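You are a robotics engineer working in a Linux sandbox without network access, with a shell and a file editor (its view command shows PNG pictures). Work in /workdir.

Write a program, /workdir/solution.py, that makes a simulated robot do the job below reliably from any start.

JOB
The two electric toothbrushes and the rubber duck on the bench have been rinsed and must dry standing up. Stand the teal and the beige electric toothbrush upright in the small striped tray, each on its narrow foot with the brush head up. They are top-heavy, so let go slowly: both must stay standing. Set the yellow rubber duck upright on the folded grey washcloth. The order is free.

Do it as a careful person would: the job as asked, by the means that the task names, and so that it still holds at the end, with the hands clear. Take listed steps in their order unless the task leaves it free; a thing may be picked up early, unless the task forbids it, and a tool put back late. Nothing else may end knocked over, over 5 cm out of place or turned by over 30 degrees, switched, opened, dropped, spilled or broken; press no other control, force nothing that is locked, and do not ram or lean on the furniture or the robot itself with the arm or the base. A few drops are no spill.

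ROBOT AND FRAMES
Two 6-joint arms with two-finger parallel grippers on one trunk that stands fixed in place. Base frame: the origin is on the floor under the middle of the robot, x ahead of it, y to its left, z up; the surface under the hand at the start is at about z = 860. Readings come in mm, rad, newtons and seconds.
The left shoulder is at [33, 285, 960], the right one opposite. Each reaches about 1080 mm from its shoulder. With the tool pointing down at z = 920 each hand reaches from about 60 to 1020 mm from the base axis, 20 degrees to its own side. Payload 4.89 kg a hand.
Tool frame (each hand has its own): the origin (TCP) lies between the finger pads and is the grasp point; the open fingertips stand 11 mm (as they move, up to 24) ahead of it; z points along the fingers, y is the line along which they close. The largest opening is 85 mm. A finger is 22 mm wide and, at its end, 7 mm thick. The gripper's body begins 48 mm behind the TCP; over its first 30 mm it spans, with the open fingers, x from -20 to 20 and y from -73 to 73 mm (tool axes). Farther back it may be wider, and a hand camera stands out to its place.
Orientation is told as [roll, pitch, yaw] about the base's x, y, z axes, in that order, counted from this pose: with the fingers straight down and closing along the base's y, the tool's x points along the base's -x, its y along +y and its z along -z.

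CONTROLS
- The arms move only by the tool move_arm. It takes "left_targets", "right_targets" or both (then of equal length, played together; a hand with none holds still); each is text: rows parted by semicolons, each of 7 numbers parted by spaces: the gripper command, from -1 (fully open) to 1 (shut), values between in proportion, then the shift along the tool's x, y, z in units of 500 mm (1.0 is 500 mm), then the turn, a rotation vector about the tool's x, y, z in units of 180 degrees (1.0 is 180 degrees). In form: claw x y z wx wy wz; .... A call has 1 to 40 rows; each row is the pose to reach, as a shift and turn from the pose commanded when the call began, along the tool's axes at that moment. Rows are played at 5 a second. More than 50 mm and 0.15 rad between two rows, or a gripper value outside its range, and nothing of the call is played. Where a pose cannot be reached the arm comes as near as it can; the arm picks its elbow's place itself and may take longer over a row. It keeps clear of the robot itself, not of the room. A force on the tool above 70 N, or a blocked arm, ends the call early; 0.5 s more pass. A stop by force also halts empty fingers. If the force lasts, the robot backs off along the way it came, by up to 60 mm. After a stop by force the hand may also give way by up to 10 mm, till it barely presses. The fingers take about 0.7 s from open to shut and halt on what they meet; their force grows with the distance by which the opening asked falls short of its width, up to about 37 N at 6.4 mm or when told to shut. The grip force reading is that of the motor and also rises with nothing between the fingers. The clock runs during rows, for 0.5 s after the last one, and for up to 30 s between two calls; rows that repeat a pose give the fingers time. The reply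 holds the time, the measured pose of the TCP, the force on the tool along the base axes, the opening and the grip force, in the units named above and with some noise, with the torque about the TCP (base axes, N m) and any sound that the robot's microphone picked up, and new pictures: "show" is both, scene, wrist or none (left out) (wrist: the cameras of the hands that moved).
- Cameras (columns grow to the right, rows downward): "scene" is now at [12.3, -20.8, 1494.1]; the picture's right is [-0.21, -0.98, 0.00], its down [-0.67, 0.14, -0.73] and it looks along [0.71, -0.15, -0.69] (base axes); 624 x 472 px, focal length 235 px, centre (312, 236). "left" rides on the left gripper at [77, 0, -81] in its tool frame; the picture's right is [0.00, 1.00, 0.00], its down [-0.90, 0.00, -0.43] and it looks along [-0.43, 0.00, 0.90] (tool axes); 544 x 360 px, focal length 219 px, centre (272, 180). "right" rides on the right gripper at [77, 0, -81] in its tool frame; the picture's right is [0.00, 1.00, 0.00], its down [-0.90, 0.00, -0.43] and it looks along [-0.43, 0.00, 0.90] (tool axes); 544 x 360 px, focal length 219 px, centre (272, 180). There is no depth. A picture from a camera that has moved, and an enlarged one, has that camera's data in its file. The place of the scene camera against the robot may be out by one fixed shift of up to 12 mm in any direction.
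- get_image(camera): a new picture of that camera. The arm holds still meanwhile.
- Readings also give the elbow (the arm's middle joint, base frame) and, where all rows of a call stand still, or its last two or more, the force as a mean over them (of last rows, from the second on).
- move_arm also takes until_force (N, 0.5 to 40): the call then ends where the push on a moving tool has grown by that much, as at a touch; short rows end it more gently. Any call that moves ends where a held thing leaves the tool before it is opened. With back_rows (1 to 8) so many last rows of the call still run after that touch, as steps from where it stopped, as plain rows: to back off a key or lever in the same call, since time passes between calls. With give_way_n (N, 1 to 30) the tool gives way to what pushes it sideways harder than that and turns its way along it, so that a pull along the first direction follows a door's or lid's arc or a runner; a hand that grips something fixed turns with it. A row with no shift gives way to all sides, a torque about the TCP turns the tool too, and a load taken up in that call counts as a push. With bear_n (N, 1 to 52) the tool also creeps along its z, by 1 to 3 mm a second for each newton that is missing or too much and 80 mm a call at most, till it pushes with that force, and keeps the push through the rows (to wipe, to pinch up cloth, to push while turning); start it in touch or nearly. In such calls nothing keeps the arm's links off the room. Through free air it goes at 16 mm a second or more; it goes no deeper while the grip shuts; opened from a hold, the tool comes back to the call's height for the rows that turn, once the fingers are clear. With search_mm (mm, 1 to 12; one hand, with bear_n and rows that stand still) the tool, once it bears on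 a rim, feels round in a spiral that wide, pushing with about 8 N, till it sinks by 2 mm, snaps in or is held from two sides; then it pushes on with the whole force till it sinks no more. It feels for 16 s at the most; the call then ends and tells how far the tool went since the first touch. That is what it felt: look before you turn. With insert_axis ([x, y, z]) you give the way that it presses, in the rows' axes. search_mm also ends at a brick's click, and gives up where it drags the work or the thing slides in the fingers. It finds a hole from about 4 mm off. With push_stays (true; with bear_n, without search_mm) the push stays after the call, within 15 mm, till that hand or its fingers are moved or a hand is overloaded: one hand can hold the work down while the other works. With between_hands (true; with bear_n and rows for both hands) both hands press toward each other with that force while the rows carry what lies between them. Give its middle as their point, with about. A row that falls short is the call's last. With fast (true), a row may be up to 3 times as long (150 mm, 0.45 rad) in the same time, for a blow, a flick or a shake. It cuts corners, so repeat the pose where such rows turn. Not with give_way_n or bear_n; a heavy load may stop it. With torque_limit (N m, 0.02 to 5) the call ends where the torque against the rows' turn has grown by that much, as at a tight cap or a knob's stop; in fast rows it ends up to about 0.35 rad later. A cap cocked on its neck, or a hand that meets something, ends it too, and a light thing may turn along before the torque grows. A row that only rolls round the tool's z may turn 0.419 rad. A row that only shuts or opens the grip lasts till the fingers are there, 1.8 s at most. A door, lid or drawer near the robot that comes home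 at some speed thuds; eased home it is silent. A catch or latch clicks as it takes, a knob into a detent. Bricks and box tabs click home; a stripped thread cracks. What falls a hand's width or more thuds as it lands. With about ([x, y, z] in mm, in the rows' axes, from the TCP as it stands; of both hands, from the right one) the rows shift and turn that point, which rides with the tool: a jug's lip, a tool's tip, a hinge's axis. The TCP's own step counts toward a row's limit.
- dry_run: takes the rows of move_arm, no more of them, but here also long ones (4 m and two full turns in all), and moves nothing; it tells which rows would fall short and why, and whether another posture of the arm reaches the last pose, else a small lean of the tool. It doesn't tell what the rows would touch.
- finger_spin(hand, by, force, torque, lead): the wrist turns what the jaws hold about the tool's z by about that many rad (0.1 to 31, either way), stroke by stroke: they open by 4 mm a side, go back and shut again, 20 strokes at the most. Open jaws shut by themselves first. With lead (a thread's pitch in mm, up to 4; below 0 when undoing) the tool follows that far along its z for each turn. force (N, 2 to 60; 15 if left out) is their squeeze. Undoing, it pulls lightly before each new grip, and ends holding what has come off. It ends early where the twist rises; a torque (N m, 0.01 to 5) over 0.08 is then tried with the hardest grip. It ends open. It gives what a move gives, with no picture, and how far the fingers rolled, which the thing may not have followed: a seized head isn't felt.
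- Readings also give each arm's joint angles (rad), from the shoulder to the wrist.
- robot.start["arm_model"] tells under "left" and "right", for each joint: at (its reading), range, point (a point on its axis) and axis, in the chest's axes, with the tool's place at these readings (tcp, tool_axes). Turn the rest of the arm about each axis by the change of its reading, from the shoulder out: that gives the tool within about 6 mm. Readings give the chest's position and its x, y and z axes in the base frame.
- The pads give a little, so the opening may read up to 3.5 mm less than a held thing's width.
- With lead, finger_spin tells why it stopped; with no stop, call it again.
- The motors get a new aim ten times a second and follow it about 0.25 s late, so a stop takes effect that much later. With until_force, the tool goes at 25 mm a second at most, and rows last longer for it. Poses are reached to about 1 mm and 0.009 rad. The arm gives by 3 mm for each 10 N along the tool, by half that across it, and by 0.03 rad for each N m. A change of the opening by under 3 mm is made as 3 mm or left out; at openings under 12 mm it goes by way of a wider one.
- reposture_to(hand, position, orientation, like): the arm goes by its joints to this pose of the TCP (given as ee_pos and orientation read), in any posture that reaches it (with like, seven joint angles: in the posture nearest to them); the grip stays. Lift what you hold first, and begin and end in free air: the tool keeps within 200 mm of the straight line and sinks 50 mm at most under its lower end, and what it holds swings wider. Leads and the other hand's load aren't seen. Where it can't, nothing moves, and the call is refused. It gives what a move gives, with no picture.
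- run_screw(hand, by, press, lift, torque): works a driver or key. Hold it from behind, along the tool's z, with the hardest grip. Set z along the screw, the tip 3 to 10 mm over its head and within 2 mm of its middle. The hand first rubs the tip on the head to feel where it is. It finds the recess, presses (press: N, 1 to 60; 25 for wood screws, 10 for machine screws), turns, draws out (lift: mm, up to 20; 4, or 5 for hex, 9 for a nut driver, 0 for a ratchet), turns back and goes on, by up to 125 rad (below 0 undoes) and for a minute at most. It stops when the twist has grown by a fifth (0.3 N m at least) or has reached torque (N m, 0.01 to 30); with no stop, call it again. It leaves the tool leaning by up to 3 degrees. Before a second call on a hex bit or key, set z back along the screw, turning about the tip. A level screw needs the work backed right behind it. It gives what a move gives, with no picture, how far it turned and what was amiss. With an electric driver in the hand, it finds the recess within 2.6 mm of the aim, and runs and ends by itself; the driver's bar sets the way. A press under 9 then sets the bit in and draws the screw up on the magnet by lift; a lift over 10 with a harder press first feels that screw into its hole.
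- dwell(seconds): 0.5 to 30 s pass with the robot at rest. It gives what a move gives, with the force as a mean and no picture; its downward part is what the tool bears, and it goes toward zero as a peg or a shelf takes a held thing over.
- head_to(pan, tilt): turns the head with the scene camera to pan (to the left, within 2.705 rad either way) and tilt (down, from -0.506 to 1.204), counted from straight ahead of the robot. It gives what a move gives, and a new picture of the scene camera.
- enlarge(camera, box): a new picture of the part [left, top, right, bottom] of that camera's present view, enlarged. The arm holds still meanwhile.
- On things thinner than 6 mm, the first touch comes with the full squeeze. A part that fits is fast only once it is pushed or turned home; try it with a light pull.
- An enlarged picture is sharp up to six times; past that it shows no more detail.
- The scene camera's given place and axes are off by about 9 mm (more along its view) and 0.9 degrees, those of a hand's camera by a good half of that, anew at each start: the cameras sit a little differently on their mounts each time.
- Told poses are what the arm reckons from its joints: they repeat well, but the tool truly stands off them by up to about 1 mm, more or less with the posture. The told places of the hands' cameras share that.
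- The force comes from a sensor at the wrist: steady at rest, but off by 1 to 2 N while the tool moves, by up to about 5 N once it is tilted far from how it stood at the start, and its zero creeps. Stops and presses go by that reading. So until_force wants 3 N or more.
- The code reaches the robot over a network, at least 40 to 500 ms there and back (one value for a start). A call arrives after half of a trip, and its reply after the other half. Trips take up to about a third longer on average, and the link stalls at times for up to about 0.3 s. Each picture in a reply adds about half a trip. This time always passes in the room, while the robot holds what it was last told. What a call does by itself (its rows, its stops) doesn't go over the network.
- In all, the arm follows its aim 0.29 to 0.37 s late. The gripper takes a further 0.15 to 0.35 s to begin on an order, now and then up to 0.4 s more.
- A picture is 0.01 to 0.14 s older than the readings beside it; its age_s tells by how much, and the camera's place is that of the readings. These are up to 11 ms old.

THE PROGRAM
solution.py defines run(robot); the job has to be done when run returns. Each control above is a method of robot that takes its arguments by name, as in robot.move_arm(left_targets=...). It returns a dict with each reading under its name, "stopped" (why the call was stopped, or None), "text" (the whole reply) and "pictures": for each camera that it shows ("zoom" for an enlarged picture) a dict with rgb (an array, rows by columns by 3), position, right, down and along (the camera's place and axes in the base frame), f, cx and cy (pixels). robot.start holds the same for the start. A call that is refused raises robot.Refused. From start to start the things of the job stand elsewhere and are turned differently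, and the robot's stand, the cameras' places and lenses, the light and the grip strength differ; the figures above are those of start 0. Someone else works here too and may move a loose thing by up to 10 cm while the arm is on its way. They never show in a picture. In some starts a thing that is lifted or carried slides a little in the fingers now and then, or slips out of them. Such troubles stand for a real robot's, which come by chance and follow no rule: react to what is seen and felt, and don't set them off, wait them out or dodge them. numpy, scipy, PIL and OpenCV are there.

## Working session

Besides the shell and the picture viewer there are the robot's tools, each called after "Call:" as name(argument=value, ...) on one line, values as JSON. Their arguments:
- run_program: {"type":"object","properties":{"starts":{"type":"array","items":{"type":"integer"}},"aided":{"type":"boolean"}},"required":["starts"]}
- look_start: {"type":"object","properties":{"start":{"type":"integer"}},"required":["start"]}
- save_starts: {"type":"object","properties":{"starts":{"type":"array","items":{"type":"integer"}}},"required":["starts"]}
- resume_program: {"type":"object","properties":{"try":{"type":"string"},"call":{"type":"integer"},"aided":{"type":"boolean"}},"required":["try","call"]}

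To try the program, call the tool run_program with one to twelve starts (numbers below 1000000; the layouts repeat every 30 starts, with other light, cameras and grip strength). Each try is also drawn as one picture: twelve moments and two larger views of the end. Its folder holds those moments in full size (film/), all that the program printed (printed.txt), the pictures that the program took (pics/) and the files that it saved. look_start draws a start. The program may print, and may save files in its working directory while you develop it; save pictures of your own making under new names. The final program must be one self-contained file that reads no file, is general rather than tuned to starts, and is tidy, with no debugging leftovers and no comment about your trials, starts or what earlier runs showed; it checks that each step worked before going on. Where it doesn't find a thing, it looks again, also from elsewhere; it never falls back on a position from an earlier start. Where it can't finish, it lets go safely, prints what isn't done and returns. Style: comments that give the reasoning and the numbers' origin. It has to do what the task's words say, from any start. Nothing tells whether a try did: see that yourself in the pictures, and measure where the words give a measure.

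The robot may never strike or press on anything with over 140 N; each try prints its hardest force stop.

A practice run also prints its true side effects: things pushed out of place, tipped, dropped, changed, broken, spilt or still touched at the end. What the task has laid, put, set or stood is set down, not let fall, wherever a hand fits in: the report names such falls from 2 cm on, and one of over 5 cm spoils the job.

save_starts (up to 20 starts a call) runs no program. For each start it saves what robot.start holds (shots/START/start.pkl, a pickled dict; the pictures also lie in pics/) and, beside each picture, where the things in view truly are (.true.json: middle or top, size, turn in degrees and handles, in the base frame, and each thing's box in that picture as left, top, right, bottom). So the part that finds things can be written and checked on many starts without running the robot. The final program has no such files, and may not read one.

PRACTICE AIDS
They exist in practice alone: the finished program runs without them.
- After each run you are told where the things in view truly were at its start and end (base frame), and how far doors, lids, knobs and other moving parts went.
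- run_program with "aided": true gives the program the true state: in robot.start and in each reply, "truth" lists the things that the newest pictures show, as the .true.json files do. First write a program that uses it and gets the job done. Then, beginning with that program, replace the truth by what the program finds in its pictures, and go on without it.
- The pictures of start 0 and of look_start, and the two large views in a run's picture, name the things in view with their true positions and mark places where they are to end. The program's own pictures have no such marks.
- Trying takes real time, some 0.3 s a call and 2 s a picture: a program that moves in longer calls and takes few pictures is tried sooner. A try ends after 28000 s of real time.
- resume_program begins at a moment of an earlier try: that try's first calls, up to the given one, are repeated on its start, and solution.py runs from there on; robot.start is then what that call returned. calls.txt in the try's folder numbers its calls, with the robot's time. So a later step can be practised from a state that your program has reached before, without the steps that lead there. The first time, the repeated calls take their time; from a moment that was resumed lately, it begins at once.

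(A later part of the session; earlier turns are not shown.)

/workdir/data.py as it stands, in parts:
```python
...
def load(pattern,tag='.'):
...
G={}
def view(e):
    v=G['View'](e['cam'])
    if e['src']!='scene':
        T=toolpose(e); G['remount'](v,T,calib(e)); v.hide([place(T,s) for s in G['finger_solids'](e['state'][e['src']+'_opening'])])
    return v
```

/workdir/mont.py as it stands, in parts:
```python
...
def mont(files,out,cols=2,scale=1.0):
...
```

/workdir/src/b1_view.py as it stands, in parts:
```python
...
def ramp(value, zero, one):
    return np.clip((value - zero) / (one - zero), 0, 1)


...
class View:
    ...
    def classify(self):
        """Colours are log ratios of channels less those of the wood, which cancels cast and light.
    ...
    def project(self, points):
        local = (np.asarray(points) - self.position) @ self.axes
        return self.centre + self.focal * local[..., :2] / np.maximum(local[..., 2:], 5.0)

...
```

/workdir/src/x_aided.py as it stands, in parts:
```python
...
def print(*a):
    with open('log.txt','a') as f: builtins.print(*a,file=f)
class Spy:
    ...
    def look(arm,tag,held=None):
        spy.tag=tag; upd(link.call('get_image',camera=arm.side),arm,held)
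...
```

```bash
cd /workdir; cat src/b1_view.py
```

```text
# ---------------------------------------------------------------------------------------------
# Pictures
# ---------------------------------------------------------------------------------------------

def ramp(value, zero, one):
    return np.clip((value - zero) / (one - zero), 0, 1)


def box(xs, ys, zs):
    return np.array(list(itertools.product(xs, ys, zs)), float)


def sample(image, pixels):
    """The image's values between pixels; pixels has (column, row) as its last axis."""
    grid = pixels.reshape(-1, pixels.shape[-2], 2).astype(np.float32)
    values = cv2.remap(image, grid, None, cv2.INTER_LINEAR, borderMode=cv2.BORDER_REPLICATE)
    return values.reshape(pixels.shape[:-1] + image.shape[2:])


def climb(score, steps, rounds):
    """Maximises score(x) from x = 0 by a pattern search that halves its steps `rounds` times."""
    moves = np.diag(np.array(steps, float))[np.nonzero(steps)]
    x = np.zeros(len(steps))
    best = score(x)
    for _ in range(rounds):
        for _ in range(12):
            before = x
            for move in moves:
                for trial in (x + move, x - move):
                    value = score(trial)
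                    if value > best:
                        x, best = trial, value
                        break
            if x is before:
                break
            stride = x - before                     # follow a slanting ridge while that pays
            while (value := score(x + stride)) > best:
                x, best = x + stride, value
        moves = moves / 2
    return x, best


class View:
    """A picture with its camera, and how much each pixel looks like each material (0 to 1)."""

    def __init__(self, picture):
        self.rgb = picture["rgb"].astype(np.float32)
        self.height, self.width = self.rgb.shape[:2]
        self.position = np.array(picture["position"], float)
        self.axes = np.column_stack([picture["right"], picture["down"], picture["along"]])
        self.focal = picture["f"]
        self.centre = np.array([picture["cx"], picture["cy"]]) - 0.5    # array indices count middles
        self.visible = np.ones(self.rgb.shape[:2], np.float32)
        self.looks = self.classify()

    def classify(self):
        """Colours are log ratios of channels less those of the wood, which cancels cast and light.

        Typical values (red, yellow, light): teal -0.42, -0.37, -0.25; beige 0, -0.15, 0; duck
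        0.03, 1.1, -0.15; tray -0.11, -0.26, 0.07; cloth -0.16, -0.32, -0.2.  Grain, shade and
        glare move the wood along red = 0.3 yellow; only the beige lies on the red side of that.
        """
        smooth = cv2.GaussianBlur(self.rgb, (0, 0), 0.8)
        r, g, b = np.moveaxis(np.log(smooth + 8), 2, 0)
        red, yellow = r - g, g - b
        wooden = ((red > 0.05) & (red < 0.4) & (yellow > 0.22) & (yellow < 0.75)
                  & (smooth[..., 1] > 80) & (smooth[..., 0] < 250))
        wood = [np.median(c[wooden]) for c in (red, yellow, g)] if wooden.mean() > 0.02 else (0.19, 0.34, 5.14)
        red, yellow, light = red - wood[0], yellow - wood[1], g - wood[2]
        pink = red - 0.3 * yellow
        self.light = light
        looks = {
            "teal": ramp(red, -0.22, -0.3) * ramp(yellow, -0.5, -0.44) * ramp(yellow, -0.16, -0.24),
            "beige": (ramp(pink, 0.012, 0.03) * ramp(pink, 0.16, 0.12) * ramp(yellow, -0.27, -0.23)
                      * ramp(yellow, 0.1, 0.03) * ramp(light, -1.2, -0.9)),
            "yellow": ramp(yellow, 0.16, 0.36) * ramp(red, -0.24, -0.18),
            "orange": ramp(yellow, 0.0, 0.15) * ramp(red, 0.22, 0.36),
            "grey": ramp(yellow + 0.08 * light, -0.14, -0.2) * ramp(red, -0.26, -0.21) * ramp(pink, 0.025, 0.005),
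            "dark": ramp(light, -0.6, -0.9),
            "wood": (ramp(pink, 0.03, 0.015) * ramp(yellow, -0.22, -0.16) * ramp(yellow, 0.26, 0.16)
                     * ramp(light, -0.8, -0.6) * np.maximum(ramp(pink, -0.06, -0.04), smooth[..., 0] > 248)),
        }
        looks["white"] = looks["grey"] * ramp(light, -0.45, -0.15)
        # The tray's outer walls count as tray although every other stripe is dark brown.
        looks["tray"] = cv2.morphologyEx(np.maximum(looks["grey"], looks["dark"] * ramp(yellow, 0.0, -0.06)),
                                         cv2.MORPH_CLOSE, np.ones((3, 3), np.uint8))
        return looks

    def project(self, points):
        local = (np.asarray(points) - self.position) @ self.axes
        return self.centre + self.focal * local[..., :2] / np.maximum(local[..., 2:], 5.0)

    def unproject(self, pixels, z):
        """The points at height z that these pixels show."""
        flat = (np.asarray(pixels, float) - self.centre) / self.focal
        rays = flat @ self.axes[:, :2].T + self.axes[:, 2]
        return self.position + rays * ((z - self.position[2]) / np.minimum(rays[..., 2:], -0.05))

    def outline(self, points):
        return cv2.convexHull(self.project(points).astype(np.float32))[:, 0]

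    def stencil(self, solids):
        """1 where any of these convex solids appears."""
        mask = np.zeros((self.height, self.width), np.uint8)
        for points in solids:
            corners = np.round(16 * self.outline(points).clip(-1e5, 1e5)).astype(np.int32)
            cv2.fillConvexPoly(mask, corners, 1, shift=4)
        return mask

    def hide(self, solids, margin=2):
        """Marks the pixels behind these solids as telling nothing, for or against."""
        self.visible[cv2.dilate(self.stencil(solids), np.ones((2 * margin + 1,) * 2, np.uint8)) > 0] = 0

    def votes(self, material):
        """Running sums along the rows of +1 for pixels of that material and -1 for all others."""
        votes = (2 * self.looks[material] - 1) * self.visible
        return np.pad(np.cumsum(votes, 1, dtype=np.float64), ((0, 0), (1, 1)))


def sum_inside(running, corners):
    """The sum of an image inside a convex polygon, to a fraction of a pixel, from running sums."""
    top, bottom = corners[:, 1].min(), corners[:, 1].max()
    rows = np.arange(max(0, round(top)), min(len(running) - 1, round(bottom)) + 1)
    if len(rows) == 0:
        return 0.0
    first = corners[:, 1].argmin()
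    ring = np.concatenate([corners[first:], corners[:first + 1]])
    last = ring[:, 1].argmax()
    sums = []
    for chain in (ring[:last + 1], ring[:last - 1:-1] if last else ring[:1]):
        columns = (np.interp(rows, chain[:, 1], chain[:, 0]) + 0.5).clip(0, running.shape[1] - 2)
        whole = columns.astype(int)
        sums.append(running[rows, whole] + (columns - whole) * (running[rows, whole + 1] - running[rows, whole]))
    share = np.minimum(rows + 0.5, bottom) - np.maximum(rows - 0.5, top)
    return float(share @ (sums[0] - sums[1]))


def fingertip_reach(opening):
    """How far the fingertips stand ahead of the TCP: an arc from 24 mm shut to 11 mm open."""
    return 24 - 13 * (opening / 85) ** 2


def finger_solids(opening):
    """Convex solids (tool frame) that cover what the hand camera sees of its own gripper."""
    half, tip = opening / 2, fingertip_reach(opening)
    pad = box((-11, 11), (half, half + 10), (tip - 38, tip))
    links = np.concatenate([box((-14, 14), (half, half + 20), (tip - 33,)), box((-20, 20), (6, 75), (-58,))])
    return [solid * [1, side, 1] for solid in (pad, links) for side in (-1, 1)] + [
        box((-20, 20), (-45, 45), (-70, -48))]


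def remount(view, tool, correction):
    """Moves the view's camera by a shift in the tool's axes and a roll (degrees) about its sight."""
    view.position = view.position + tool[1] @ correction[:3]
    view.axes = view.axes @ turn(UP, correction[3])


# The free outline of a fully open fingertip as the hand camera sees it (tool frame, y counted
# outward from the gripping face): up its back, over its end, and down the far edge of its face.
FINGERTIP = np.array([(9.3, 8.0, 4), (9.0, 8.3, 11), (9.0, 0.15, 11), (-10.4, 0.15, 11), (-11.0, 0.5, -14)])


def mount_correction(view, tool, opening):
    """How the hand camera truly sits, from where it sees the edges of the open black fingertips.

    The mount is off by some 5 mm, too much for a grip with 8 mm to spare on each side.  Returns
    the correction for remount() and the share of the edges that were found there.
    """
    points, normals = [], []
    for side in (-1, 1):
        chain = place(tool, (FINGERTIP + [0, opening / 2, 0]) * [1, side, 1])
        for a, b, count in zip(chain, chain[1:], (6, 12, 12, 14)):
            points.append(a + np.linspace(0.15, 0.85, count)[:, None] * (b - a))
            along = unit(view.project(b) - view.project(a))
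            normals.append(np.tile(side * np.array([-along[1], along[0]]), (count, 1)))
    points, normals = np.concatenate(points), np.concatenate(normals)
    brightness = np.minimum(np.exp(view.light), 1.0)

    def contrast(correction, gap):
        local = (points - view.position - tool[1] @ correction[:3]) @ view.axes @ turn(UP, correction[3])
        pixels = view.centre + view.focal * local[:, :2] / local[:, 2:]
        outside, inside = sample(brightness, np.stack([pixels + gap * normals, pixels - gap * normals]))
        return outside - inside

    grid = box(np.arange(-14, 15, 2), np.arange(-14, 15, 2), np.arange(-12, 13, 3)) @ view.axes.T @ tool[1]
    correction = max(np.pad(grid, ((0, 0), (0, 1))), key=lambda c: contrast(c, 3.5).sum())
    for gap, steps in ((2.5, (1, 1, 1, 0.5)), (1.0, (0.5, 0.5, 0.5, 0.25))):
        def guess(x):
            return correction + np.append(tool[1].T @ view.axes @ x[:3], x[3])
        correction = guess(climb(lambda x: contrast(guess(x), gap).sum(), steps, 4)[0])
    return correction, np.mean(contrast(correction, 2.0) > 0.2)
```

```bash
cd /workdir; cat src/c_arm.py; cat data.py
```

```text
# ---------------------------------------------------------------------------------------------
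# The arms
# ---------------------------------------------------------------------------------------------

# Link lengths, worked out from the joint points in robot.start["arm_model"].
UPPER_ARM, FOREARM, WRIST_INSET, WRIST_LINK, WRIST_TO_TCP = 425.0, 392.0, 134.0, 100.0, 242.0
FULL_OPENING = 85.0


def glide(waypoints, pivot=np.zeros(3), step=30.0, step_degrees=5.0):
    """Poses that lead through the waypoints, the tool's point `pivot` going in straight lines."""
    poses = []
    for (p0, r0), (p1, r1) in zip(waypoints, waypoints[1:]):
        twist = Rotation.from_matrix(r0.T @ r1).as_rotvec()
        a, b = p0 + r0 @ pivot, p1 + r1 @ pivot
        angle = np.linalg.norm(twist)
        length = np.linalg.norm(b - a) + angle * np.linalg.norm(pivot)
        count = int(max(length / step, np.degrees(angle) / step_degrees)) + 1
        shares = np.arange(1, count + 1) / count
        for share, r in zip(shares, r0 @ Rotation.from_rotvec(np.outer(shares, twist)).as_matrix()):
            poses.append((a + share * (b - a) - r @ pivot, r))
    return poses


def finger_balls(opening):
    """Balls (x, y, z, radius; tool frame) that cover the fingers and their links."""
    half = opening / 2
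    return np.array([(0, side * (half + out), z, radius) for side in (-1, 1)
                     for out, z, radius in ((1, 10, 12), (4, -8, 13), (13, -30, 19), (12, -55, 22))])


# Balls that cover the gripper's body, the box on its back, the hand camera and the last joint.
HAND_BALLS = np.array([(0, -20, -68, 24), (0, 20, -68, 24), (0, 0, -105, 43), (0, 0, -145, 44),
                       (0, 0, -190, 46), (0, 0, -242, 54), (0, 0, -270, 48), (-42, 0, -110, 34),
                       (55, 0, -95, 14), (84, 0, -93, 23)], float)


class Arm:
    """One arm: its kinematics, and its moves in terms of absolute poses."""

    def __init__(self, link, side):
        self.link, self.side = link, side
        self.outward = 1 if side == "left" else -1
        start = link.robot.start
        self.root = np.add(start["chest position"], start["arm_model"][side]["point"][0])
        # Here the arm hides nothing of the bench from the head and leaves the other arm room.
        self.rest = (self.root + [270, 140 * self.outward, 190], FINGERS_DOWN)
        self.aim = self.pose
        self.asked_opening = FULL_OPENING

    def reading(self, name):
        return np.array(self.link.reply[f"{self.side}_{name}"], float)

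    @property
    def pose(self):
        rotation = Rotation.from_euler("xyz", self.reading("orientation")).as_matrix()
        return self.reading("ee_pos"), rotation @ FINGERS_DOWN

    @property
    def opening(self):
        return float(self.reading("opening"))

    def link_balls(self, poses):
        """Balls that cover wrist and forearm in each pose; None if a pose is out of easy reach.

        This is the closed-form inverse kinematics for the posture that the arm starts in
        (elbow up, wrist not flipped), which it keeps under move_arm.
        """
        p, r = np.array([pose[0] for pose in poses]), np.array([pose[1] for pose in poses])
        wrist = p - WRIST_TO_TCP * r[:, :, 2]
        offset = wrist - self.root
        radius = np.hypot(offset[:, 0], offset[:, 1])
        if radius.min() < 230 or np.hypot(wrist[:, 0], wrist[:, 1]).min() < 260:
            return None                                 # too near its own shoulder or the trunk
        pan = np.arctan2(offset[:, 1], offset[:, 0]) + self.outward * np.arcsin(WRIST_INSET / radius)
        ahead = np.stack([np.cos(pan), np.sin(pan), 0 * pan], 1)
        across = np.cross(UP, ahead)
        link = np.cross(r[:, :, 2], across)
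        if np.linalg.norm(link, axis=1).min() < 0.3:
            return None                                 # within 17 degrees of the wrist's dead point
        link = unit(link)
        knuckle = wrist - WRIST_LINK * link
        out, rise = np.sum((knuckle - self.root) * ahead, 1), knuckle[:, 2] - self.root[2]
        span = np.hypot(out, rise)
        if span.max() > UPPER_ARM + FOREARM - 14 or span.min() < 240:
            return None                                 # elbow nearly straight or folded
        roll = np.arctan2(np.sum(r[:, :, 1] * link, 1), -np.sum(r[:, :, 0] * link, 1))
        if np.abs(np.unwrap(roll)).max() > 2.9:
            return None                                 # the last joint ends at 3.05 rad
        slope = np.arctan2(rise, out) + np.arccos(
            (UPPER_ARM ** 2 + span ** 2 - FOREARM ** 2) / (2 * UPPER_ARM * span))
        elbow = self.root + UPPER_ARM * (np.cos(slope)[:, None] * ahead + np.sin(slope)[:, None] * UP)
        cuff = knuckle + self.outward * WRIST_INSET * across
        centres = [(wrist + knuckle) / 2, knuckle, (knuckle + cuff) / 2]
        centres += [cuff + share * (elbow - cuff) for share in np.linspace(0, 0.75, 7)]
        centres = np.concatenate(centres)
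        return np.column_stack([centres, np.full(len(centres), 56.0)])

    def row(self, pose):
        shift, rotation = compose(inverse(self.aim), pose)
        claw = 1 - 2 * self.asked_opening / FULL_OPENING
        values = [claw, *(shift / 500), *(Rotation.from_matrix(rotation).as_rotvec() / np.pi)]
        return " ".join(f"{value:.6f}" for value in values)

    def play(self, poses, **options):
        """Plays the poses as rows.  Returns why the arm stopped early, or None."""
        for first in range(0, len(poses), 40):
            part = poses[first:first + 40]
            rows = ";".join(self.row(pose) for pose in part)
            stopped = self.link.call("move_arm", **{f"{self.side}_targets": rows}, **options)["stopped"]
            # Rows count from the commanded pose, which is not told.  The reading scatters round it
            # by 1 mm and 0.009 rad, so it only nudges the estimate, unless the move fell short.
            error = compose(inverse(part[-1]), self.pose)
            twist = Rotation.from_matrix(error[1]).as_rotvec()
            miss = max(np.linalg.norm(error[0]) / 4, np.linalg.norm(twist) / 0.02)
            if stopped or miss > 1:
                self.aim = self.pose
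            else:
                self.aim = compose(part[-1], (0.4 * error[0], Rotation.from_rotvec(0.2 * twist).as_matrix()))
            if stopped or miss > 3:
                return stopped or "the arm fell short"
        return None

    def travel(self, waypoints, **pace):
        """Goes through the waypoints in free air."""
        stopped = self.play(glide([self.aim, *waypoints], **pace))
        if stopped:
            raise Setback(f"the {self.side} arm did not get through: {stopped}")

    def feel(self, pose, force, step):
        """Creeps toward the pose and tells whether something was touched on the way."""
        return self.play(glide([self.aim, pose], step=step), until_force=force) is not None

    def grip(self, *openings):
        """Drives the fingers to one opening after the other while the arm holds still."""
        rows = []
        for self.asked_opening in openings:
            rows.append(self.row(self.aim))
        self.link.call("move_arm", **{f"{self.side}_targets": ";".join(rows)})


class Link:
    """The robot together with its latest reply."""

    def __init__(self, robot):
        self.robot, self.reply = robot, dict(robot.start)

    def call(self, control, **arguments):
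        try:
            reply = getattr(self.robot, control)(**arguments)
        except self.robot.Refused as refusal:
            raise Setback(f"{control} was refused: {refusal}") from refusal
        self.reply.update(reply)
        return reply


import pickle,glob,os,re,json,cv2,numpy as np
exec(open('src/a_head.py').read())
def parse(truth,prev):
    out={}
    hs=[np.array(t['centre']) for t in truth if t['name']=='toothbrush head']
    bs=[t for t in truth if t['name']=='electric toothbrush']
    for i,t in enumerate(bs):
        c=np.array(t['centre'])
        if len(bs)==2: name=('beige','teal')[i]
        elif 'teal' in prev and 'beige' in prev: name=min(('beige','teal'),key=lambda k:np.linalg.norm(prev[k][0]-c))
        else: name='teal' if c[1]>130 else 'beige'
        h=[h for h in hs if abs(np.linalg.norm(h-c)-111.5)<3]
        if h: ax=unit(h[0]-c)
        elif t['tilt']<5: ax=UP
        elif name in prev and np.linalg.norm(prev[name][0]-c)<6: ax=prev[name][1]
        else: ax=heading(t['yaw']-90)*np.sin(np.radians(t['tilt']))+UP*np.cos(np.radians(t['tilt']))
        out[name]=(c,ax,t['tilt'],bool(h))
    for t in truth:
        k={'rubber duck':'duck','folded washcloth':'cloth','striped tray':'tray'}.get(t['name'])
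        if k: out[k]=(np.array(t['centre']),t['yaw'],t['tilt'])
    return out
def load(pattern,tag='.'):
    for d in sorted(glob.glob(pattern)):
        if not os.path.exists(d+'/log.pkl'): continue
        L=pickle.load(open(d+'/log.pkl','rb'))
        fs=[f for f in sorted(glob.glob(d+'/pics/*.png')) if not os.path.basename(f).startswith('000')]
        assert len(fs)==len(L),(d,len(fs),len(L))
        W={}
        for e,f in zip(L,fs):
            e['T']=parse(e['truth'] or [],W); W.update(e['T']); e['W']=dict(W); e['file']=f; e['run']=d
            if re.search(tag,e['tag']):
                e['cam']['rgb']=cv2.imread(f)[:,:,::-1].copy(); yield e
def starts(cams=('left','right','scene')):
    for d in sorted(glob.glob('shots/*'),key=lambda s:int(s.split('/')[1])):
        S=pickle.load(open(d+'/start.pkl','rb')); W={}
        for c in ('scene','left','right'):
            T=parse(json.load(open(f'{d}/pics/000_{c}.true.json'))['things'],W)
            for k in('teal','beige'):
                if k in T: T[k]=(T[k][0],unit(np.array([1,0,.03])),88,True)
            W.update(T)
            if c in cams: yield dict(cam=S['pictures'][c],T=T,W=dict(W),state=S,src=c,name=c,run=d,tag='start',file=f'{d}/pics/000_{c}.png')
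def proj(c,P):
    d=np.asarray(P,float)-c['position']; w=d@c['along']
    return np.stack([c['cx']+c['f']*(d@c['right'])/w,c['cy']+c['f']*(d@c['down'])/w],-1)
def toolpose(e):
    s=e['state']; h=e['src']
    return np.array(s[h+'_ee_pos']),Rotation.from_euler('xyz',s[h+'_orientation']).as_matrix()@FINGERS_DOWN
_CAL={}
def calib(e):
    k=(e['run'],e['src'])
    if k not in _CAL:
        if e['tag']=='start': c=e['cam']; T=toolpose(e)
        else:
            c=json.load(open(f"{e['run']}/pics/000_{e['src']}.json")); c={a:np.array(b) for a,b in c.items()}; c['rgb']=cv2.imread(f"{e['run']}/pics/000_{e['src']}.png")[:,:,::-1]
            Te=toolpose(e); ax=lambda c:np.column_stack([c['right'],c['down'],c['along']])
            T=compose((c['position'],ax(c)),compose(inverse((e['cam']['position'],ax(e['cam']))),Te))
        _CAL[k]=G['mount_correction'](G['View'](c),T,85.2)[0]
    return _CAL[k]
G={}
def view(e):
    v=G['View'](e['cam'])
    if e['src']!='scene':
        T=toolpose(e); G['remount'](v,T,calib(e)); v.hide([place(T,s) for s in G['finger_solids'](e['state'][e['src']+'_opening'])])
    return v
```

```bash
cd /workdir; cat src/x_aided.py; cat mont.py; cat col2.py
```

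```text
import pickle
LOG=[]
import builtins
def print(*a):
    with open('log.txt','a') as f: builtins.print(*a,file=f)
class Spy:
    def __init__(s,robot): s.r=robot; s.start=robot.start; s.Refused=robot.Refused; s.n=0; s.tag=''; s.state=dict(robot.start)
    def __getattr__(s,name):
        def f(**kw):
            r=getattr(s.r,name)(**kw); s.n+=1; s.state.update(r)
            if r.get('stopped'): print('   #',s.n,'STOP',r['stopped'][:130])
            for l in r['text'].split('\n'):
                if 'sound' in l or 'heard' in l: print('   #',s.n,l)
            for c,p in (r.get('pictures') or {}).items():
                LOG.append(dict(n=s.n,tag=s.tag,name=c,src=kw.get('camera',c),cam={k:v for k,v in p.items() if k!='rgb'},truth=r.get('truth'),state={k:v for k,v in s.state.items() if k not in('pictures','truth','text','arm_model')}))
            return r
        return f
def parse(truth,prev):
    out={}
    hs=[np.array(t['centre']) for t in truth if t['name']=='toothbrush head']
    bs=[t for t in truth if t['name']=='electric toothbrush']
    for i,t in enumerate(bs):
        c=np.array(t['centre'])
        if len(bs)==2: name=('beige','teal')[i]
        elif 'teal' in prev and 'beige' in prev: name=min(('beige','teal'),key=lambda k:np.linalg.norm(prev[k][0]-c))
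        else: name='teal' if c[1]>130 else 'beige'
        h=[h for h in hs if abs(np.linalg.norm(h-c)-111.5)<3]
        ax=unit(h[0]-c) if h else (heading(t['yaw']-90)*np.sin(np.radians(t['tilt']))+UP*np.cos(np.radians(t['tilt'])))
        out[name]=(c,ax,t['tilt'],bool(h))
    for t in truth:
        k={'rubber duck':'duck','folded washcloth':'cloth','striped tray':'tray'}.get(t['name'])
        if k: out[k]=(np.array(t['centre']),t['yaw'],t['tilt'])
    return out
def grip_pose(foot,axis,toward,at,lean):
    toward=unit(toward-axis*(toward@axis)); c,s=np.cos(np.radians(lean)),np.sin(np.radians(lean))
    z=c*toward-s*axis; x=-c*axis-s*toward
    return foot+at*axis-12*z,np.column_stack([x,np.cross(z,x),z])
def run(robot):
    np.set_printoptions(precision=1,suppress=True)
    spy=Spy(robot)
    try: job(spy)
    except Setback as e: print('SETBACK',e)
    finally: pickle.dump(LOG,open('log.pkl','wb'))
def job(spy):
    link=Link(spy); arms={s:Arm(link,s) for s in('left','right')}
    W=parse(spy.start['truth'],{})
    def upd(r,arm=None,held=None):
        new=parse(r['truth'],W)
        for k,v in new.items():
            if k==held:
                T=inverse(arm.pose); c=place(T,v[0])
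                if k=='duck': print('   held',spy.tag,spy.n,c,round(v[1]-bearing(-arm.pose[1][:,0])),v[2],arm.opening)
                else:
                    a=T[1]@v[1]; print('   held',spy.tag,spy.n,c,'lean %.1f side %.1f'%(np.degrees(np.arctan2(-a[2],-a[0])),np.degrees(a[1])),v[3],arm.opening)
            elif k in W and np.linalg.norm(W[k][0]-v[0])>2.5: print('   MOVED',spy.tag,spy.n,link.reply['time'],k,W[k],v)
        W.update(new)
    def look(arm,tag,held=None):
        spy.tag=tag; upd(link.call('get_image',camera=arm.side),arm,held)
    def survey(tag):
        spy.tag=tag
        for y in (230,-350):
            pts=np.array([[x,y+dy,z] for x in(470,950) for dy in(-340,340) for z in(860,960)])-sc['position']
            u=sc['cx']+sc['f']*(pts@sc['right'])/(pts@sc['along']); v=sc['cy']+sc['f']*(pts@sc['down'])/(pts@sc['along'])
            upd(link.call('enlarge',camera='scene',box=[int(max(0,u.min())),int(v.min()),int(min(623,u.max())),int(v.max())]))
    for a in arms.values(): a.travel([a.rest],step=45)
    spy.tag='head'; r=link.call('head_to',pan=-0.08,tilt=0.75); sc=r['pictures']['scene']; upd(r)
    survey('survey')
    def guarded(f,a,*args):
        try: f(a,*args)
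        except Setback as e:
            print('SETBACK',e); look(a,'lost'); a.grip(85); a.play(glide([a.aim,shifted(a.aim,[0,0,75])])); look(a,'lost'); a.travel([a.rest]); survey('lost'); return False
        return True
    def duck(a):
        for i in range(3):
            c,yaw,_=W['duck']; R=turn(UP,(yaw+90)%180-90)@FINGERS_DOWN
            a.travel([(at_height(c,1000),R)],step=45); look(a,'duck_hover')
            if np.linalg.norm(W['duck'][0]-c)<3: break
        a.feel((at_height(c,897),R),6,20); look(a,'duck_low')
        if np.linalg.norm(W['duck'][0]-c)>5: raise Setback('moved')
        a.grip(74,0)
        a.travel([shifted(a.aim,40*UP)],step=15); look(a,'duck_lift','duck')
        for i in range(3):
            c=W['cloth'][0]; a.travel([(at_height(c,937),R)],step=25); look(a,'duck_over','duck')
            if np.linalg.norm(W['cloth'][0]-c)<3: break
        a.travel([(at_height(c,919),R)],step=5); print(a.reading('wrist_force')); look(a,'duck_down','duck'); a.grip(66,72,78,85)
        a.travel([shifted(a.aim,100*UP)]); look(a,'duck_done'); a.travel([a.rest],step=45)
    def pick(a,name,lean):
        for i in range(3):
            c,ax,_,_=W[name]; g=grip_pose(c-75*ax,ax,-UP,74,lean)
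            a.asked_opening=60; a.travel([shifted(g,[-15,0,75])],step=45); look(a,name+'_hover')
            if np.linalg.norm(W[name][0]-c)<3: break
        a.travel([shifted(g,45*UP)])
        a.feel(g,6,20); look(a,name+'_low')
        if np.linalg.norm(W[name][0]-c)>5: raise Setback('moved')
        a.grip(38,32,0)
        a.travel([shifted(a.aim,38*UP)],step=15); look(a,name+'_lift',name)
        return g
    def relay(a,name):
        g=pick(a,name,0)
        c=W[name][0]; best=None
        for dx in range(-160,-50,20):
            for dy in range(-100,1,20):
                n=c+[dx,dy,0]
                if a.link_balls([shifted(grip_pose(n-75*W[name][1],W[name][1],-UP,74,36),[0,0,40])]) is None: continue
                d=min(np.linalg.norm((n+[s,0,0]-W[k][0])[:2]) for s in(-75,0,75) for k in('tray','cloth'))
                sc_=min(d,130)-0.1*np.hypot(dx,dy)
                if best is None or sc_>best[0]: best=(sc_,np.array([dx,dy,0]))
        a.travel([shifted(a.aim,best[1])],step=25); look(a,name+'_relay',name)
        a.travel([shifted(g,best[1]+8*UP)],step=12)
        a.feel(shifted(g,best[1]+0.5*UP),3,1.5); print(a.reading('wrist_force')); a.grip(24,27,30,34,45,60)
        a.travel([shifted(a.aim,80*UP)])
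    def stand(a,name):
        c,ax,_,_=W[name]
        lean=max([l for l in(25,30,35,40) if a.link_balls([shifted(grip_pose(c-75*ax,ax,-UP,74,l),[-15,0,75])]) is not None]+[20])
        print(name,'lean',lean)
        g=pick(a,name,lean)
        c,ax,_,_=W[name]; foot=place(inverse(a.pose),c-75*ax)
        hd=heading(-40*a.outward)
        def slot():
            t,yaw,_=W['tray']; S=[at_height(t,864)+turn(UP,yaw)@[34*i,20*j,0] for i in(-1,1) for j in(-1,1)]
            return max(S,key=lambda s:s[1]*a.outward)
        st=grip_pose(slot()-70*hd+44*UP,UP,hd,74,lean)
        a.travel([st],pivot=foot,step=25); look(a,name+'_stage',name)
        for i in range(3):
            s=slot(); a.travel([grip_pose(s+44*UP,UP,hd,74,lean)],step=20); look(a,name+'_over',name)
            if np.linalg.norm(slot()-s)<3: break
        spy.tag=name+'_overzoom'; upd(link.call('enlarge',camera=a.side,box=[152,70,392,230]),a,name)
        spy.tag=name+'_overscene'; d=s+130*UP-sc['position']; u=sc['cx']+sc['f']*(d@sc['right'])/(d@sc['along']); v=sc['cy']+sc['f']*(d@sc['down'])/(d@sc['along'])
        upd(link.call('enlarge',camera='scene',box=[int(u-80),int(v-60),int(u+80),int(v+60)]),a,name)
        c,ax,_,_=W[name]; foot=place(inverse(a.pose),c-75*ax); R=swing(ax,UP)@a.pose[1]
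        P=(s-R@foot,R); a.travel([shifted(P,44*UP),shifted(P,8*UP)],pivot=foot,step=12)
        a.feel(shifted(P,-8*UP),3.5,1.2); look(a,name+'_touch',name); print(a.reading('wrist_force'))
        a.grip(24,27,30,33,36,42,52)
        a.travel([shifted(a.aim,-100*a.aim[1][:,2])],step=15); look(a,name+'_back')
        a.travel([a.rest],step=45)
    for i in range(4):
        if W['duck'][2]>30 or guarded(duck,arms['right']): break
    for name,side in(('beige','right'),('teal','left')):
        a=arms[side]
        for i in range(5):
            c,ax,_,_=W[name]
            if ax[0]<0.5: print('AWKWARD',W[name]); break
            if a.link_balls([shifted(grip_pose(c-75*ax,ax,-UP,74,30),[-15,0,75])]) is None:
                if not guarded(relay,a,name): continue
            if guarded(stand,a,name): break
    survey('final')
    print('END',{k:(v[0],v[2]) for k,v in W.items()})
import sys,cv2,numpy as np
def mont(files,out,cols=2,scale=1.0):
    ims=[cv2.imread(f) if isinstance(f,str) else f for f in files]
    h=max(i.shape[0] for i in ims);w=max(i.shape[1] for i in ims)
    rows=(len(ims)+cols-1)//cols
    M=np.zeros((rows*h,cols*w,3),np.uint8)
    for k,i in enumerate(ims):
        M[k//cols*h:k//cols*h+i.shape[0],k%cols*w:k%cols*w+i.shape[1]]=i
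    if scale!=1: M=cv2.resize(M,None,fx=scale,fy=scale,interpolation=cv2.INTER_CUBIC if scale>1 else cv2.INTER_AREA)
    cv2.imwrite(out,M)
if __name__=='__main__':
    mont(sys.argv[4:],sys.argv[1],int(sys.argv[2]),float(sys.argv[3]))
from data import *
from mont import mont
exec(open('src/b1_view.py').read()); G.update(globals())
rng=np.random.default_rng(0)
def rings(c,ax,prof):
    R=swing(UP,ax); return np.concatenate([c-75*ax+np.array([heading(a)*r+s*UP for a in range(0,360,20)])@R.T for s,r in prof])
def boxat(t,sx,sy,z0,z1): return place((at_height(t[0],860),turn(UP,t[1])),box((-sx,sx),(-sy,sy),(z0,z1)))
S={}
for e in itertools.chain(starts(('left','right')),load('runs/00[67]*','hover|_low|survey|_back|_stage')):
    if len(e['W'])<5: continue
    v=view(e); W=e['W']
    sm=cv2.GaussianBlur(v.rgb,(0,0),1.0); L=np.log(sm+8)
    F=np.dstack([L[...,0]-L[...,1],L[...,1]-L[...,2],L[...,1]])
    m=(F[...,0]>0.05)&(F[...,0]<0.4)&(F[...,1]>0.22)&(F[...,1]<0.75)&(sm[...,1]>80)&(sm[...,0]<250)
    F=np.dstack([F-np.median(F[m],0),sm[...,0]])
    big={k:v.stencil([rings(*W[k][:2],((-3,18),(130,17),(225,9)))]) for k in('teal','beige')}
    big['tray']=v.stencil([boxat(W['tray'],67,54,0,32)]); big['cloth']=v.stencil([boxat(W['cloth'],62,62,0,24)]); big['duck']=v.stencil([boxat(W['duck'],45,36,0,100)])
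    def add(k,m,n=400):
        p=F[(m>0)&(v.visible>0)]
        if len(p): S.setdefault(k,[]).append(p[rng.integers(len(p),size=min(n,len(p)))])
    ex=next(x for x in (661,711,761) if x>=load_x-3) if (load_x:=min(761,W['teal'][0][0])) else 0
    if e['src']=='scene':
        allb=cv2.dilate(sum(big.values()),np.ones((31,31),np.uint8)); add('wood',v.stencil([box((ex-170,ex+30),(-700,480),(860,))])*(allb==0),1500); continue
    for k in('teal','beige'):
        if k in e['T']: add(k,v.stencil([rings(*W[k][:2],((4,11),(129,10),(146,5)))])*(sum(b for j,b in big.items() if j!=k)==0))
    if 'back' in e['tag'] or 'stage' in e['tag']: continue
    allb=sum(big.values()); free=v.stencil([box((ex-185,ex+55),(-700,480),(860,))])*(allb==0)
    add('wood',free); add('wood',free*cv2.dilate(allb,np.ones((21,21),np.uint8)))
    if 'tray' in e['T']: add('tray',v.stencil([boxat(W['tray'],58,45,30,30)])*(sum(b for j,b in big.items() if j!='tray')==0))
    if 'cloth' in e['T']: add('cloth',v.stencil([boxat(W['cloth'],44,44,15,15)])*(sum(b for j,b in big.items() if j!='cloth')==0))
S={k:np.concatenate(v) for k,v in S.items()}; pickle.dump(S,open('colours.pkl','wb'))
cols=dict(wood=(0,120,200),beige=(200,0,255),tray=(0,160,0),cloth=(0,0,0),teal=(255,120,0))
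ims=[np.full((600,700,3),255,np.uint8) for i in range(3)]
for im in ims[:2]:
    for t in np.arange(-1.5,.5,.25): cv2.line(im,(int(550+t*350),0),(int(550+t*350),600),(220,220,220) if t else (0,0,0))
for t in range(0,600,50):
    for im in ims: cv2.line(im,(0,t),(700,t),(220,220,220) if t!=200 else (0,0,0))
for k in cols:
    v=S[k]; print(k,len(v))
    for a,b,l,r in v[rng.permutation(len(v))[:12000]]:
        c=cols[k] if r<246 else tuple(int(x*.45+(100 if k=='tray' else 0)) for x in cols[k])
        ims[0][int(200-(a-.3*b)*1000)%600,int(550+l*350)%700]=c; ims[1][int(200-b*1000)%600,int(550+l*350)%700]=c; ims[2][int(200-b*1000)%600,int(450+a*1500)%700]=c
mont([cv2.erode(i,np.ones((2,2),np.uint8)) for i in ims],'v/a.png',3,0.9)
```

```bash
cd /workdir; python3 -c "
from data import *
from collections import Counter
print(Counter(e['tag'] for e in load('runs/00[67]*')))
from mont import mont
E=list(load('runs/007_start3','survey|duck_hover|duck_low|duck_over|beige_hover|beige_low|beige_stage|teal_over$|teal_back'))
print([(e['tag'],e['cam']['rgb'].shape,round(e['cam']['f'])) for e in E])
mont([e['file'] for e in E][:12],'v/a.png',3,0.9)
"
```

```text
Counter({'lost': 40, 'beige_hover': 28, 'survey': 22, 'beige_low': 22, 'beige_lift': 22, 'final': 22, 'duck_hover': 15, 'duck_low': 14, 'head': 11, 'duck_lift': 11, 'beige_stage': 11, 'beige_over': 11, 'beige_overzoom': 11, 'beige_overscene': 11, 'beige_touch': 11, 'beige_back': 11, 'teal_hover': 11, 'teal_low': 11, 'duck_over': 9, 'duck_down': 9, 'duck_done': 9, 'beige_relay': 9, 'teal_lift': 9, 'teal_stage': 8, 'teal_over': 8, 'teal_overzoom': 8, 'teal_overscene': 8, 'teal_touch': 8, 'teal_back': 8, 'survey2': 6, 'beige_grip': 6, 'survey3': 6, 'duck_grip': 3, 'beige_relaydown': 3, 'beige_laid': 3, 'beige_near': 3, 'beige_open':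 3, 'teal_grip': 3, 'teal_near': 1, 'teal_open': 1})
[('survey', (472, 624, 3), 613), ('survey', (472, 624, 3), 664), ('duck_hover', (360, 544, 3), 219), ('duck_low', (360, 544, 3), 219), ('duck_over', (360, 544, 3), 219), ('beige_hover', (360, 544, 3), 219), ('beige_low', (360, 544, 3), 219), ('beige_stage', (360, 544, 3), 219), ('teal_over', (360, 544, 3), 219), ('teal_back', (360, 544, 3), 219)]
```

View /workdir/v/a.png

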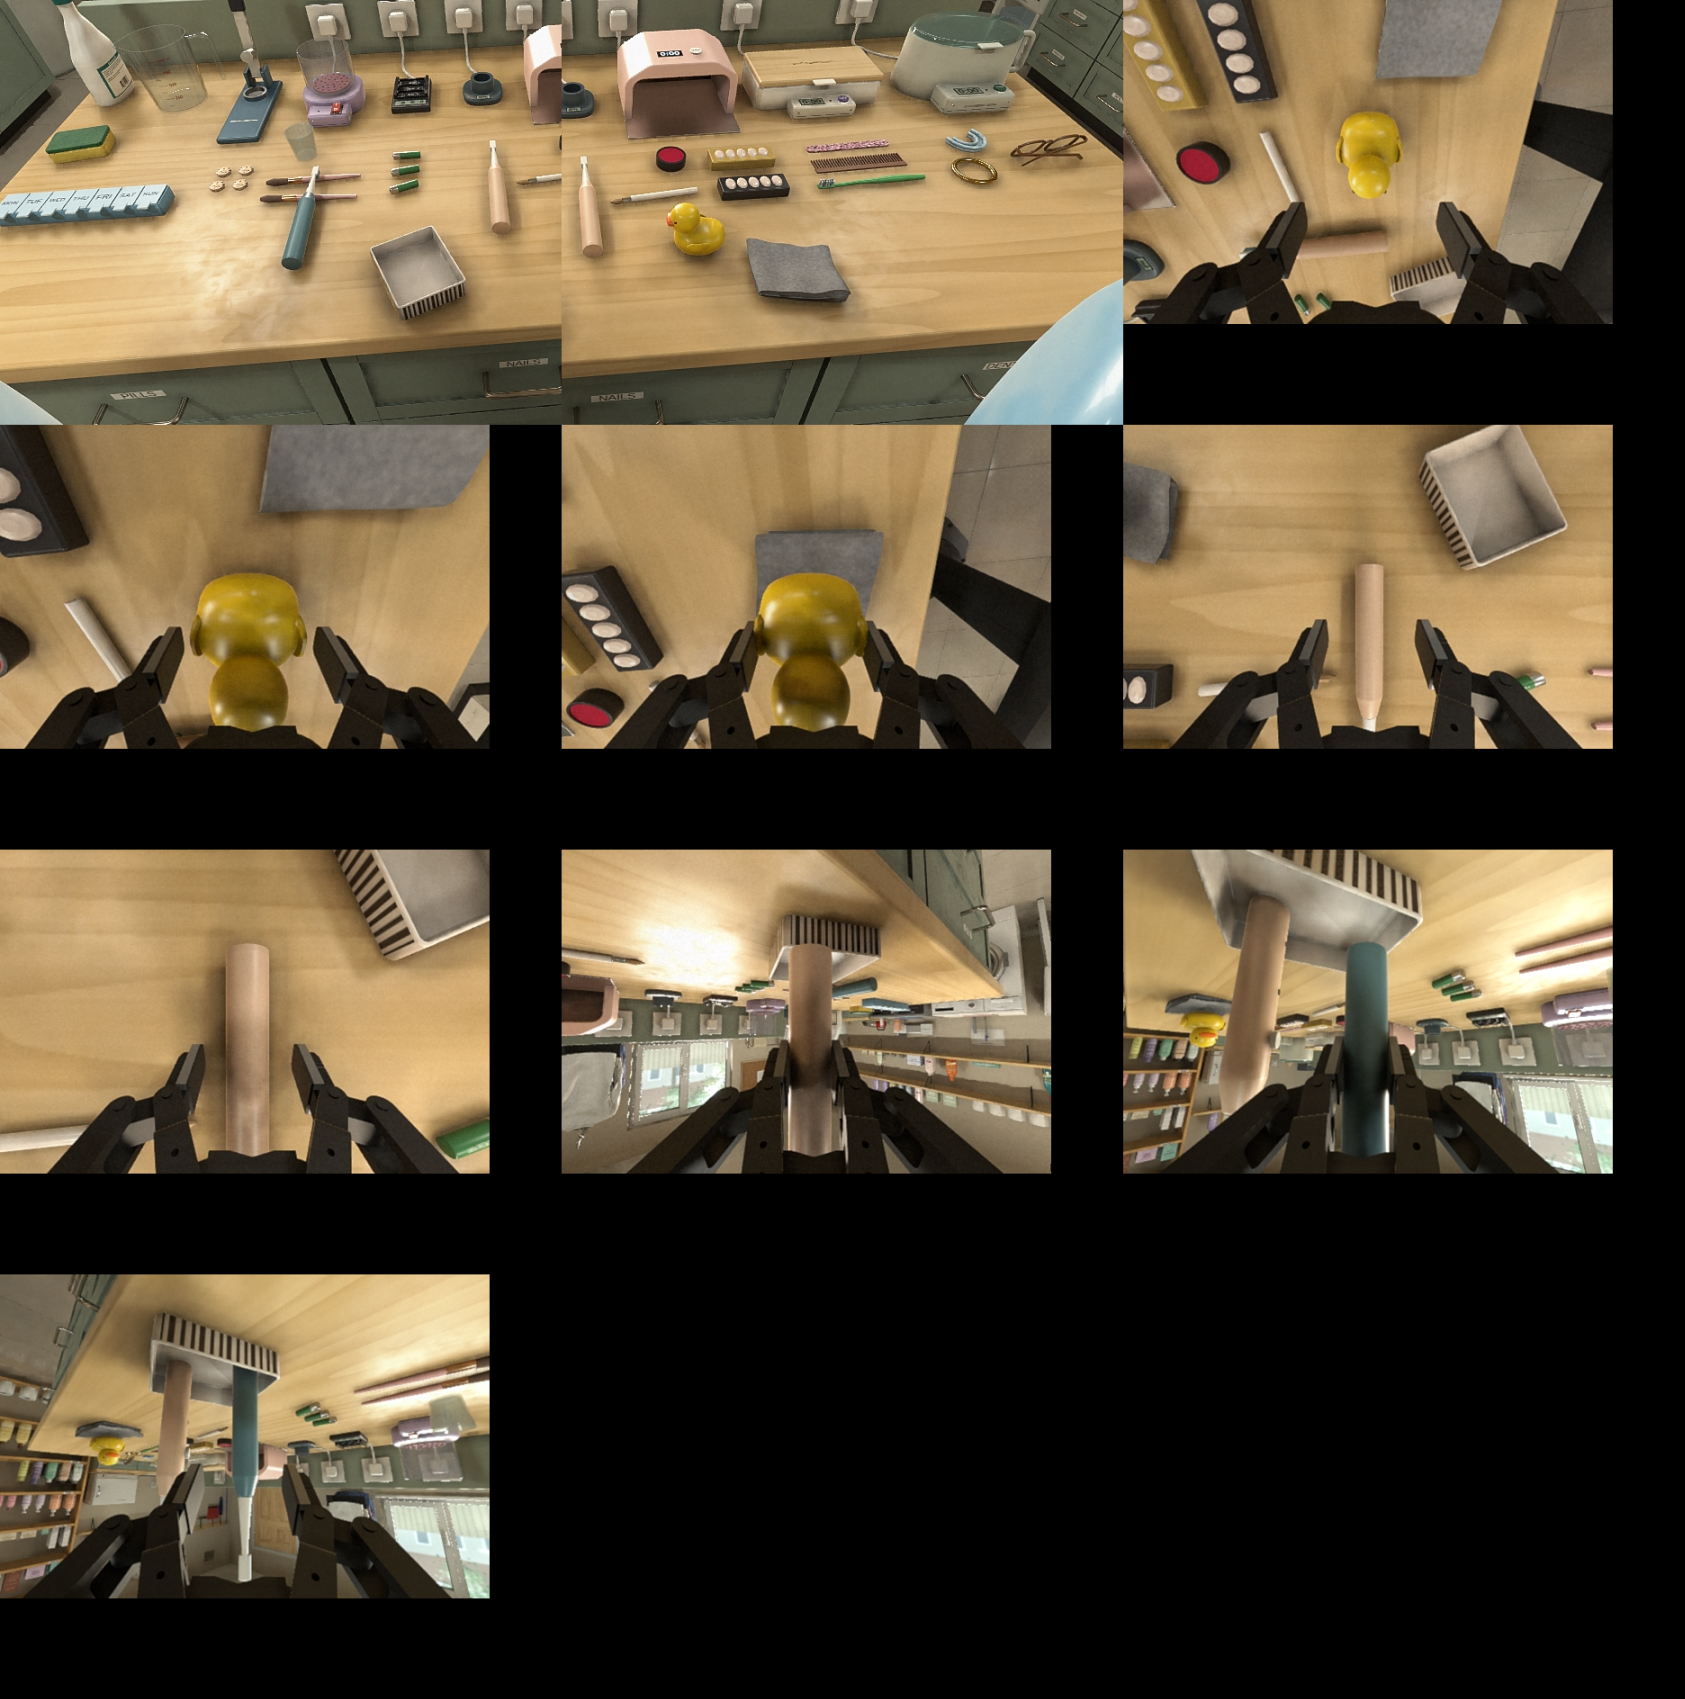

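```bash
cd /workdir; python3 - <<'EOF'
import re
s=open('src/b1_view.py').read()
a=s.index('    def classify(self):'); b=s.index('    def project(self')
new='''    def classify(self):
        """Colours are log ratios of channels less those of the wood, which cancels cast and light.

        Typical values (red, yellow, light): teal -0.42, -0.37, -0.25; beige 0, -0.15, 0; duck
        0.03, 1.1, -0.15; tray -0.11, -0.26, 0.07; cloth -0.16, -0.32, -0.2.  The limits lie
        midway between them.
        """
        smooth = cv2.GaussianBlur(self.rgb, (0, 0), 0.9)
        r, g, b = np.moveaxis(np.log(smooth + 8), 2, 0)
        red, yellow = r - g, g - b
        wooden = ((red > 0.05) & (red < 0.4) & (yellow > 0.22) & (yellow < 0.75)
                  & (smooth[..., 1] > 80) & (smooth[..., 0] < 250))
        wood = [np.median(c[wooden]) for c in (red, yellow, g)] if wooden.mean() > 0.02 else (0.19, 0.34, 5.14)
        red, yellow, light = red - wood[0], yellow - wood[1], g - wood[2]
        self.light = light
        # Grain, shade and glare move the wood along red = 0.82 yellow; beige and grey lie 0.12 off
        # that line.  Where glare has clipped the red channel, only yellow and light are left.
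        shade, clipped = light.clip(-0.45, 0.2), smooth[..., 0] > 246
        pale = np.where(clipped, ramp(yellow + 0.3 * light, -0.075, -0.105),
                        ramp(red - 0.82 * yellow - 0.036 * shade, 0.055, 0.09))
        pink = np.where(clipped, ramp(yellow + 0.3 * light, -0.18, -0.155),
                        ramp(red - 0.3 * yellow + 0.07 * shade, -0.005, 0.02))
        cool = ramp(yellow + 0.08 * light, -0.13, -0.19)
        looks = {
            "teal": ramp(red, -0.2, -0.28) * ramp(yellow, -0.52, -0.46) * ramp(yellow, -0.14, -0.22),
            "beige": pale * pink * ramp(yellow + 0.08 * light, -0.26, -0.22) * ramp(red, 0.2, 0.15)
            * ramp(light, -1.2, -0.9),
            "yellow": ramp(yellow, 0.16, 0.36) * ramp(red, -0.24, -0.18),
            "orange": ramp(yellow, 0.0, 0.15) * ramp(red, 0.22, 0.36),
            "grey": cool * (1 - pink) * ramp(red, -0.26, -0.21) * ramp(light, -1.3, -1.0),
            "dark": ramp(light, -0.6, -0.9),
            "wood": (1 - pale) * (1 - cool * ~clipped) * ramp(yellow, 0.26, 0.16) * ramp(light, -0.9, -0.7)
            * np.maximum(ramp(red - 0.82 * yellow, -0.09, -0.06), clipped),
        }
        looks["white"] = looks["grey"] * ramp(light, -0.45, -0.15)
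        return {name: look.astype(np.float32) for name, look in looks.items()}

'''
open('src/b1_view.py','w').write(s[:a]+new+s[b:])
EOF
cat > t_cls.py <<'EOF'
from data import *
from mont import mont
import sys
exec(open('src/b1_view.py').read()); G.update(globals())
C=dict(wood=(0,50,80),teal=(255,160,0),beige=(200,0,255),yellow=(0,255,255),orange=(0,0,255),grey=(200,200,200))
def cmap(v):
    im=sum(v.looks[k][...,None]*np.array(c) for k,c in C.items())*(0.3+0.7*v.visible[...,None]); return im.clip(0,255).astype(np.uint8)
if __name__=='__main__':
    E=list(load(sys.argv[1],sys.argv[2])); rng=np.random.default_rng(int(sys.argv[3])); ims=[]
    for i in rng.permutation(len(E))[:int(sys.argv[4])]:
        e=E[i]; v=view(e); ims+=[e['cam']['rgb'][:,:,::-1],cmap(v)]
    mont(ims,'v/a.png',4,0.75)
EOF
python3 t_cls.py 'runs/00[67]*' 'survey$|final' 0 8
```

```text
(no output)
```

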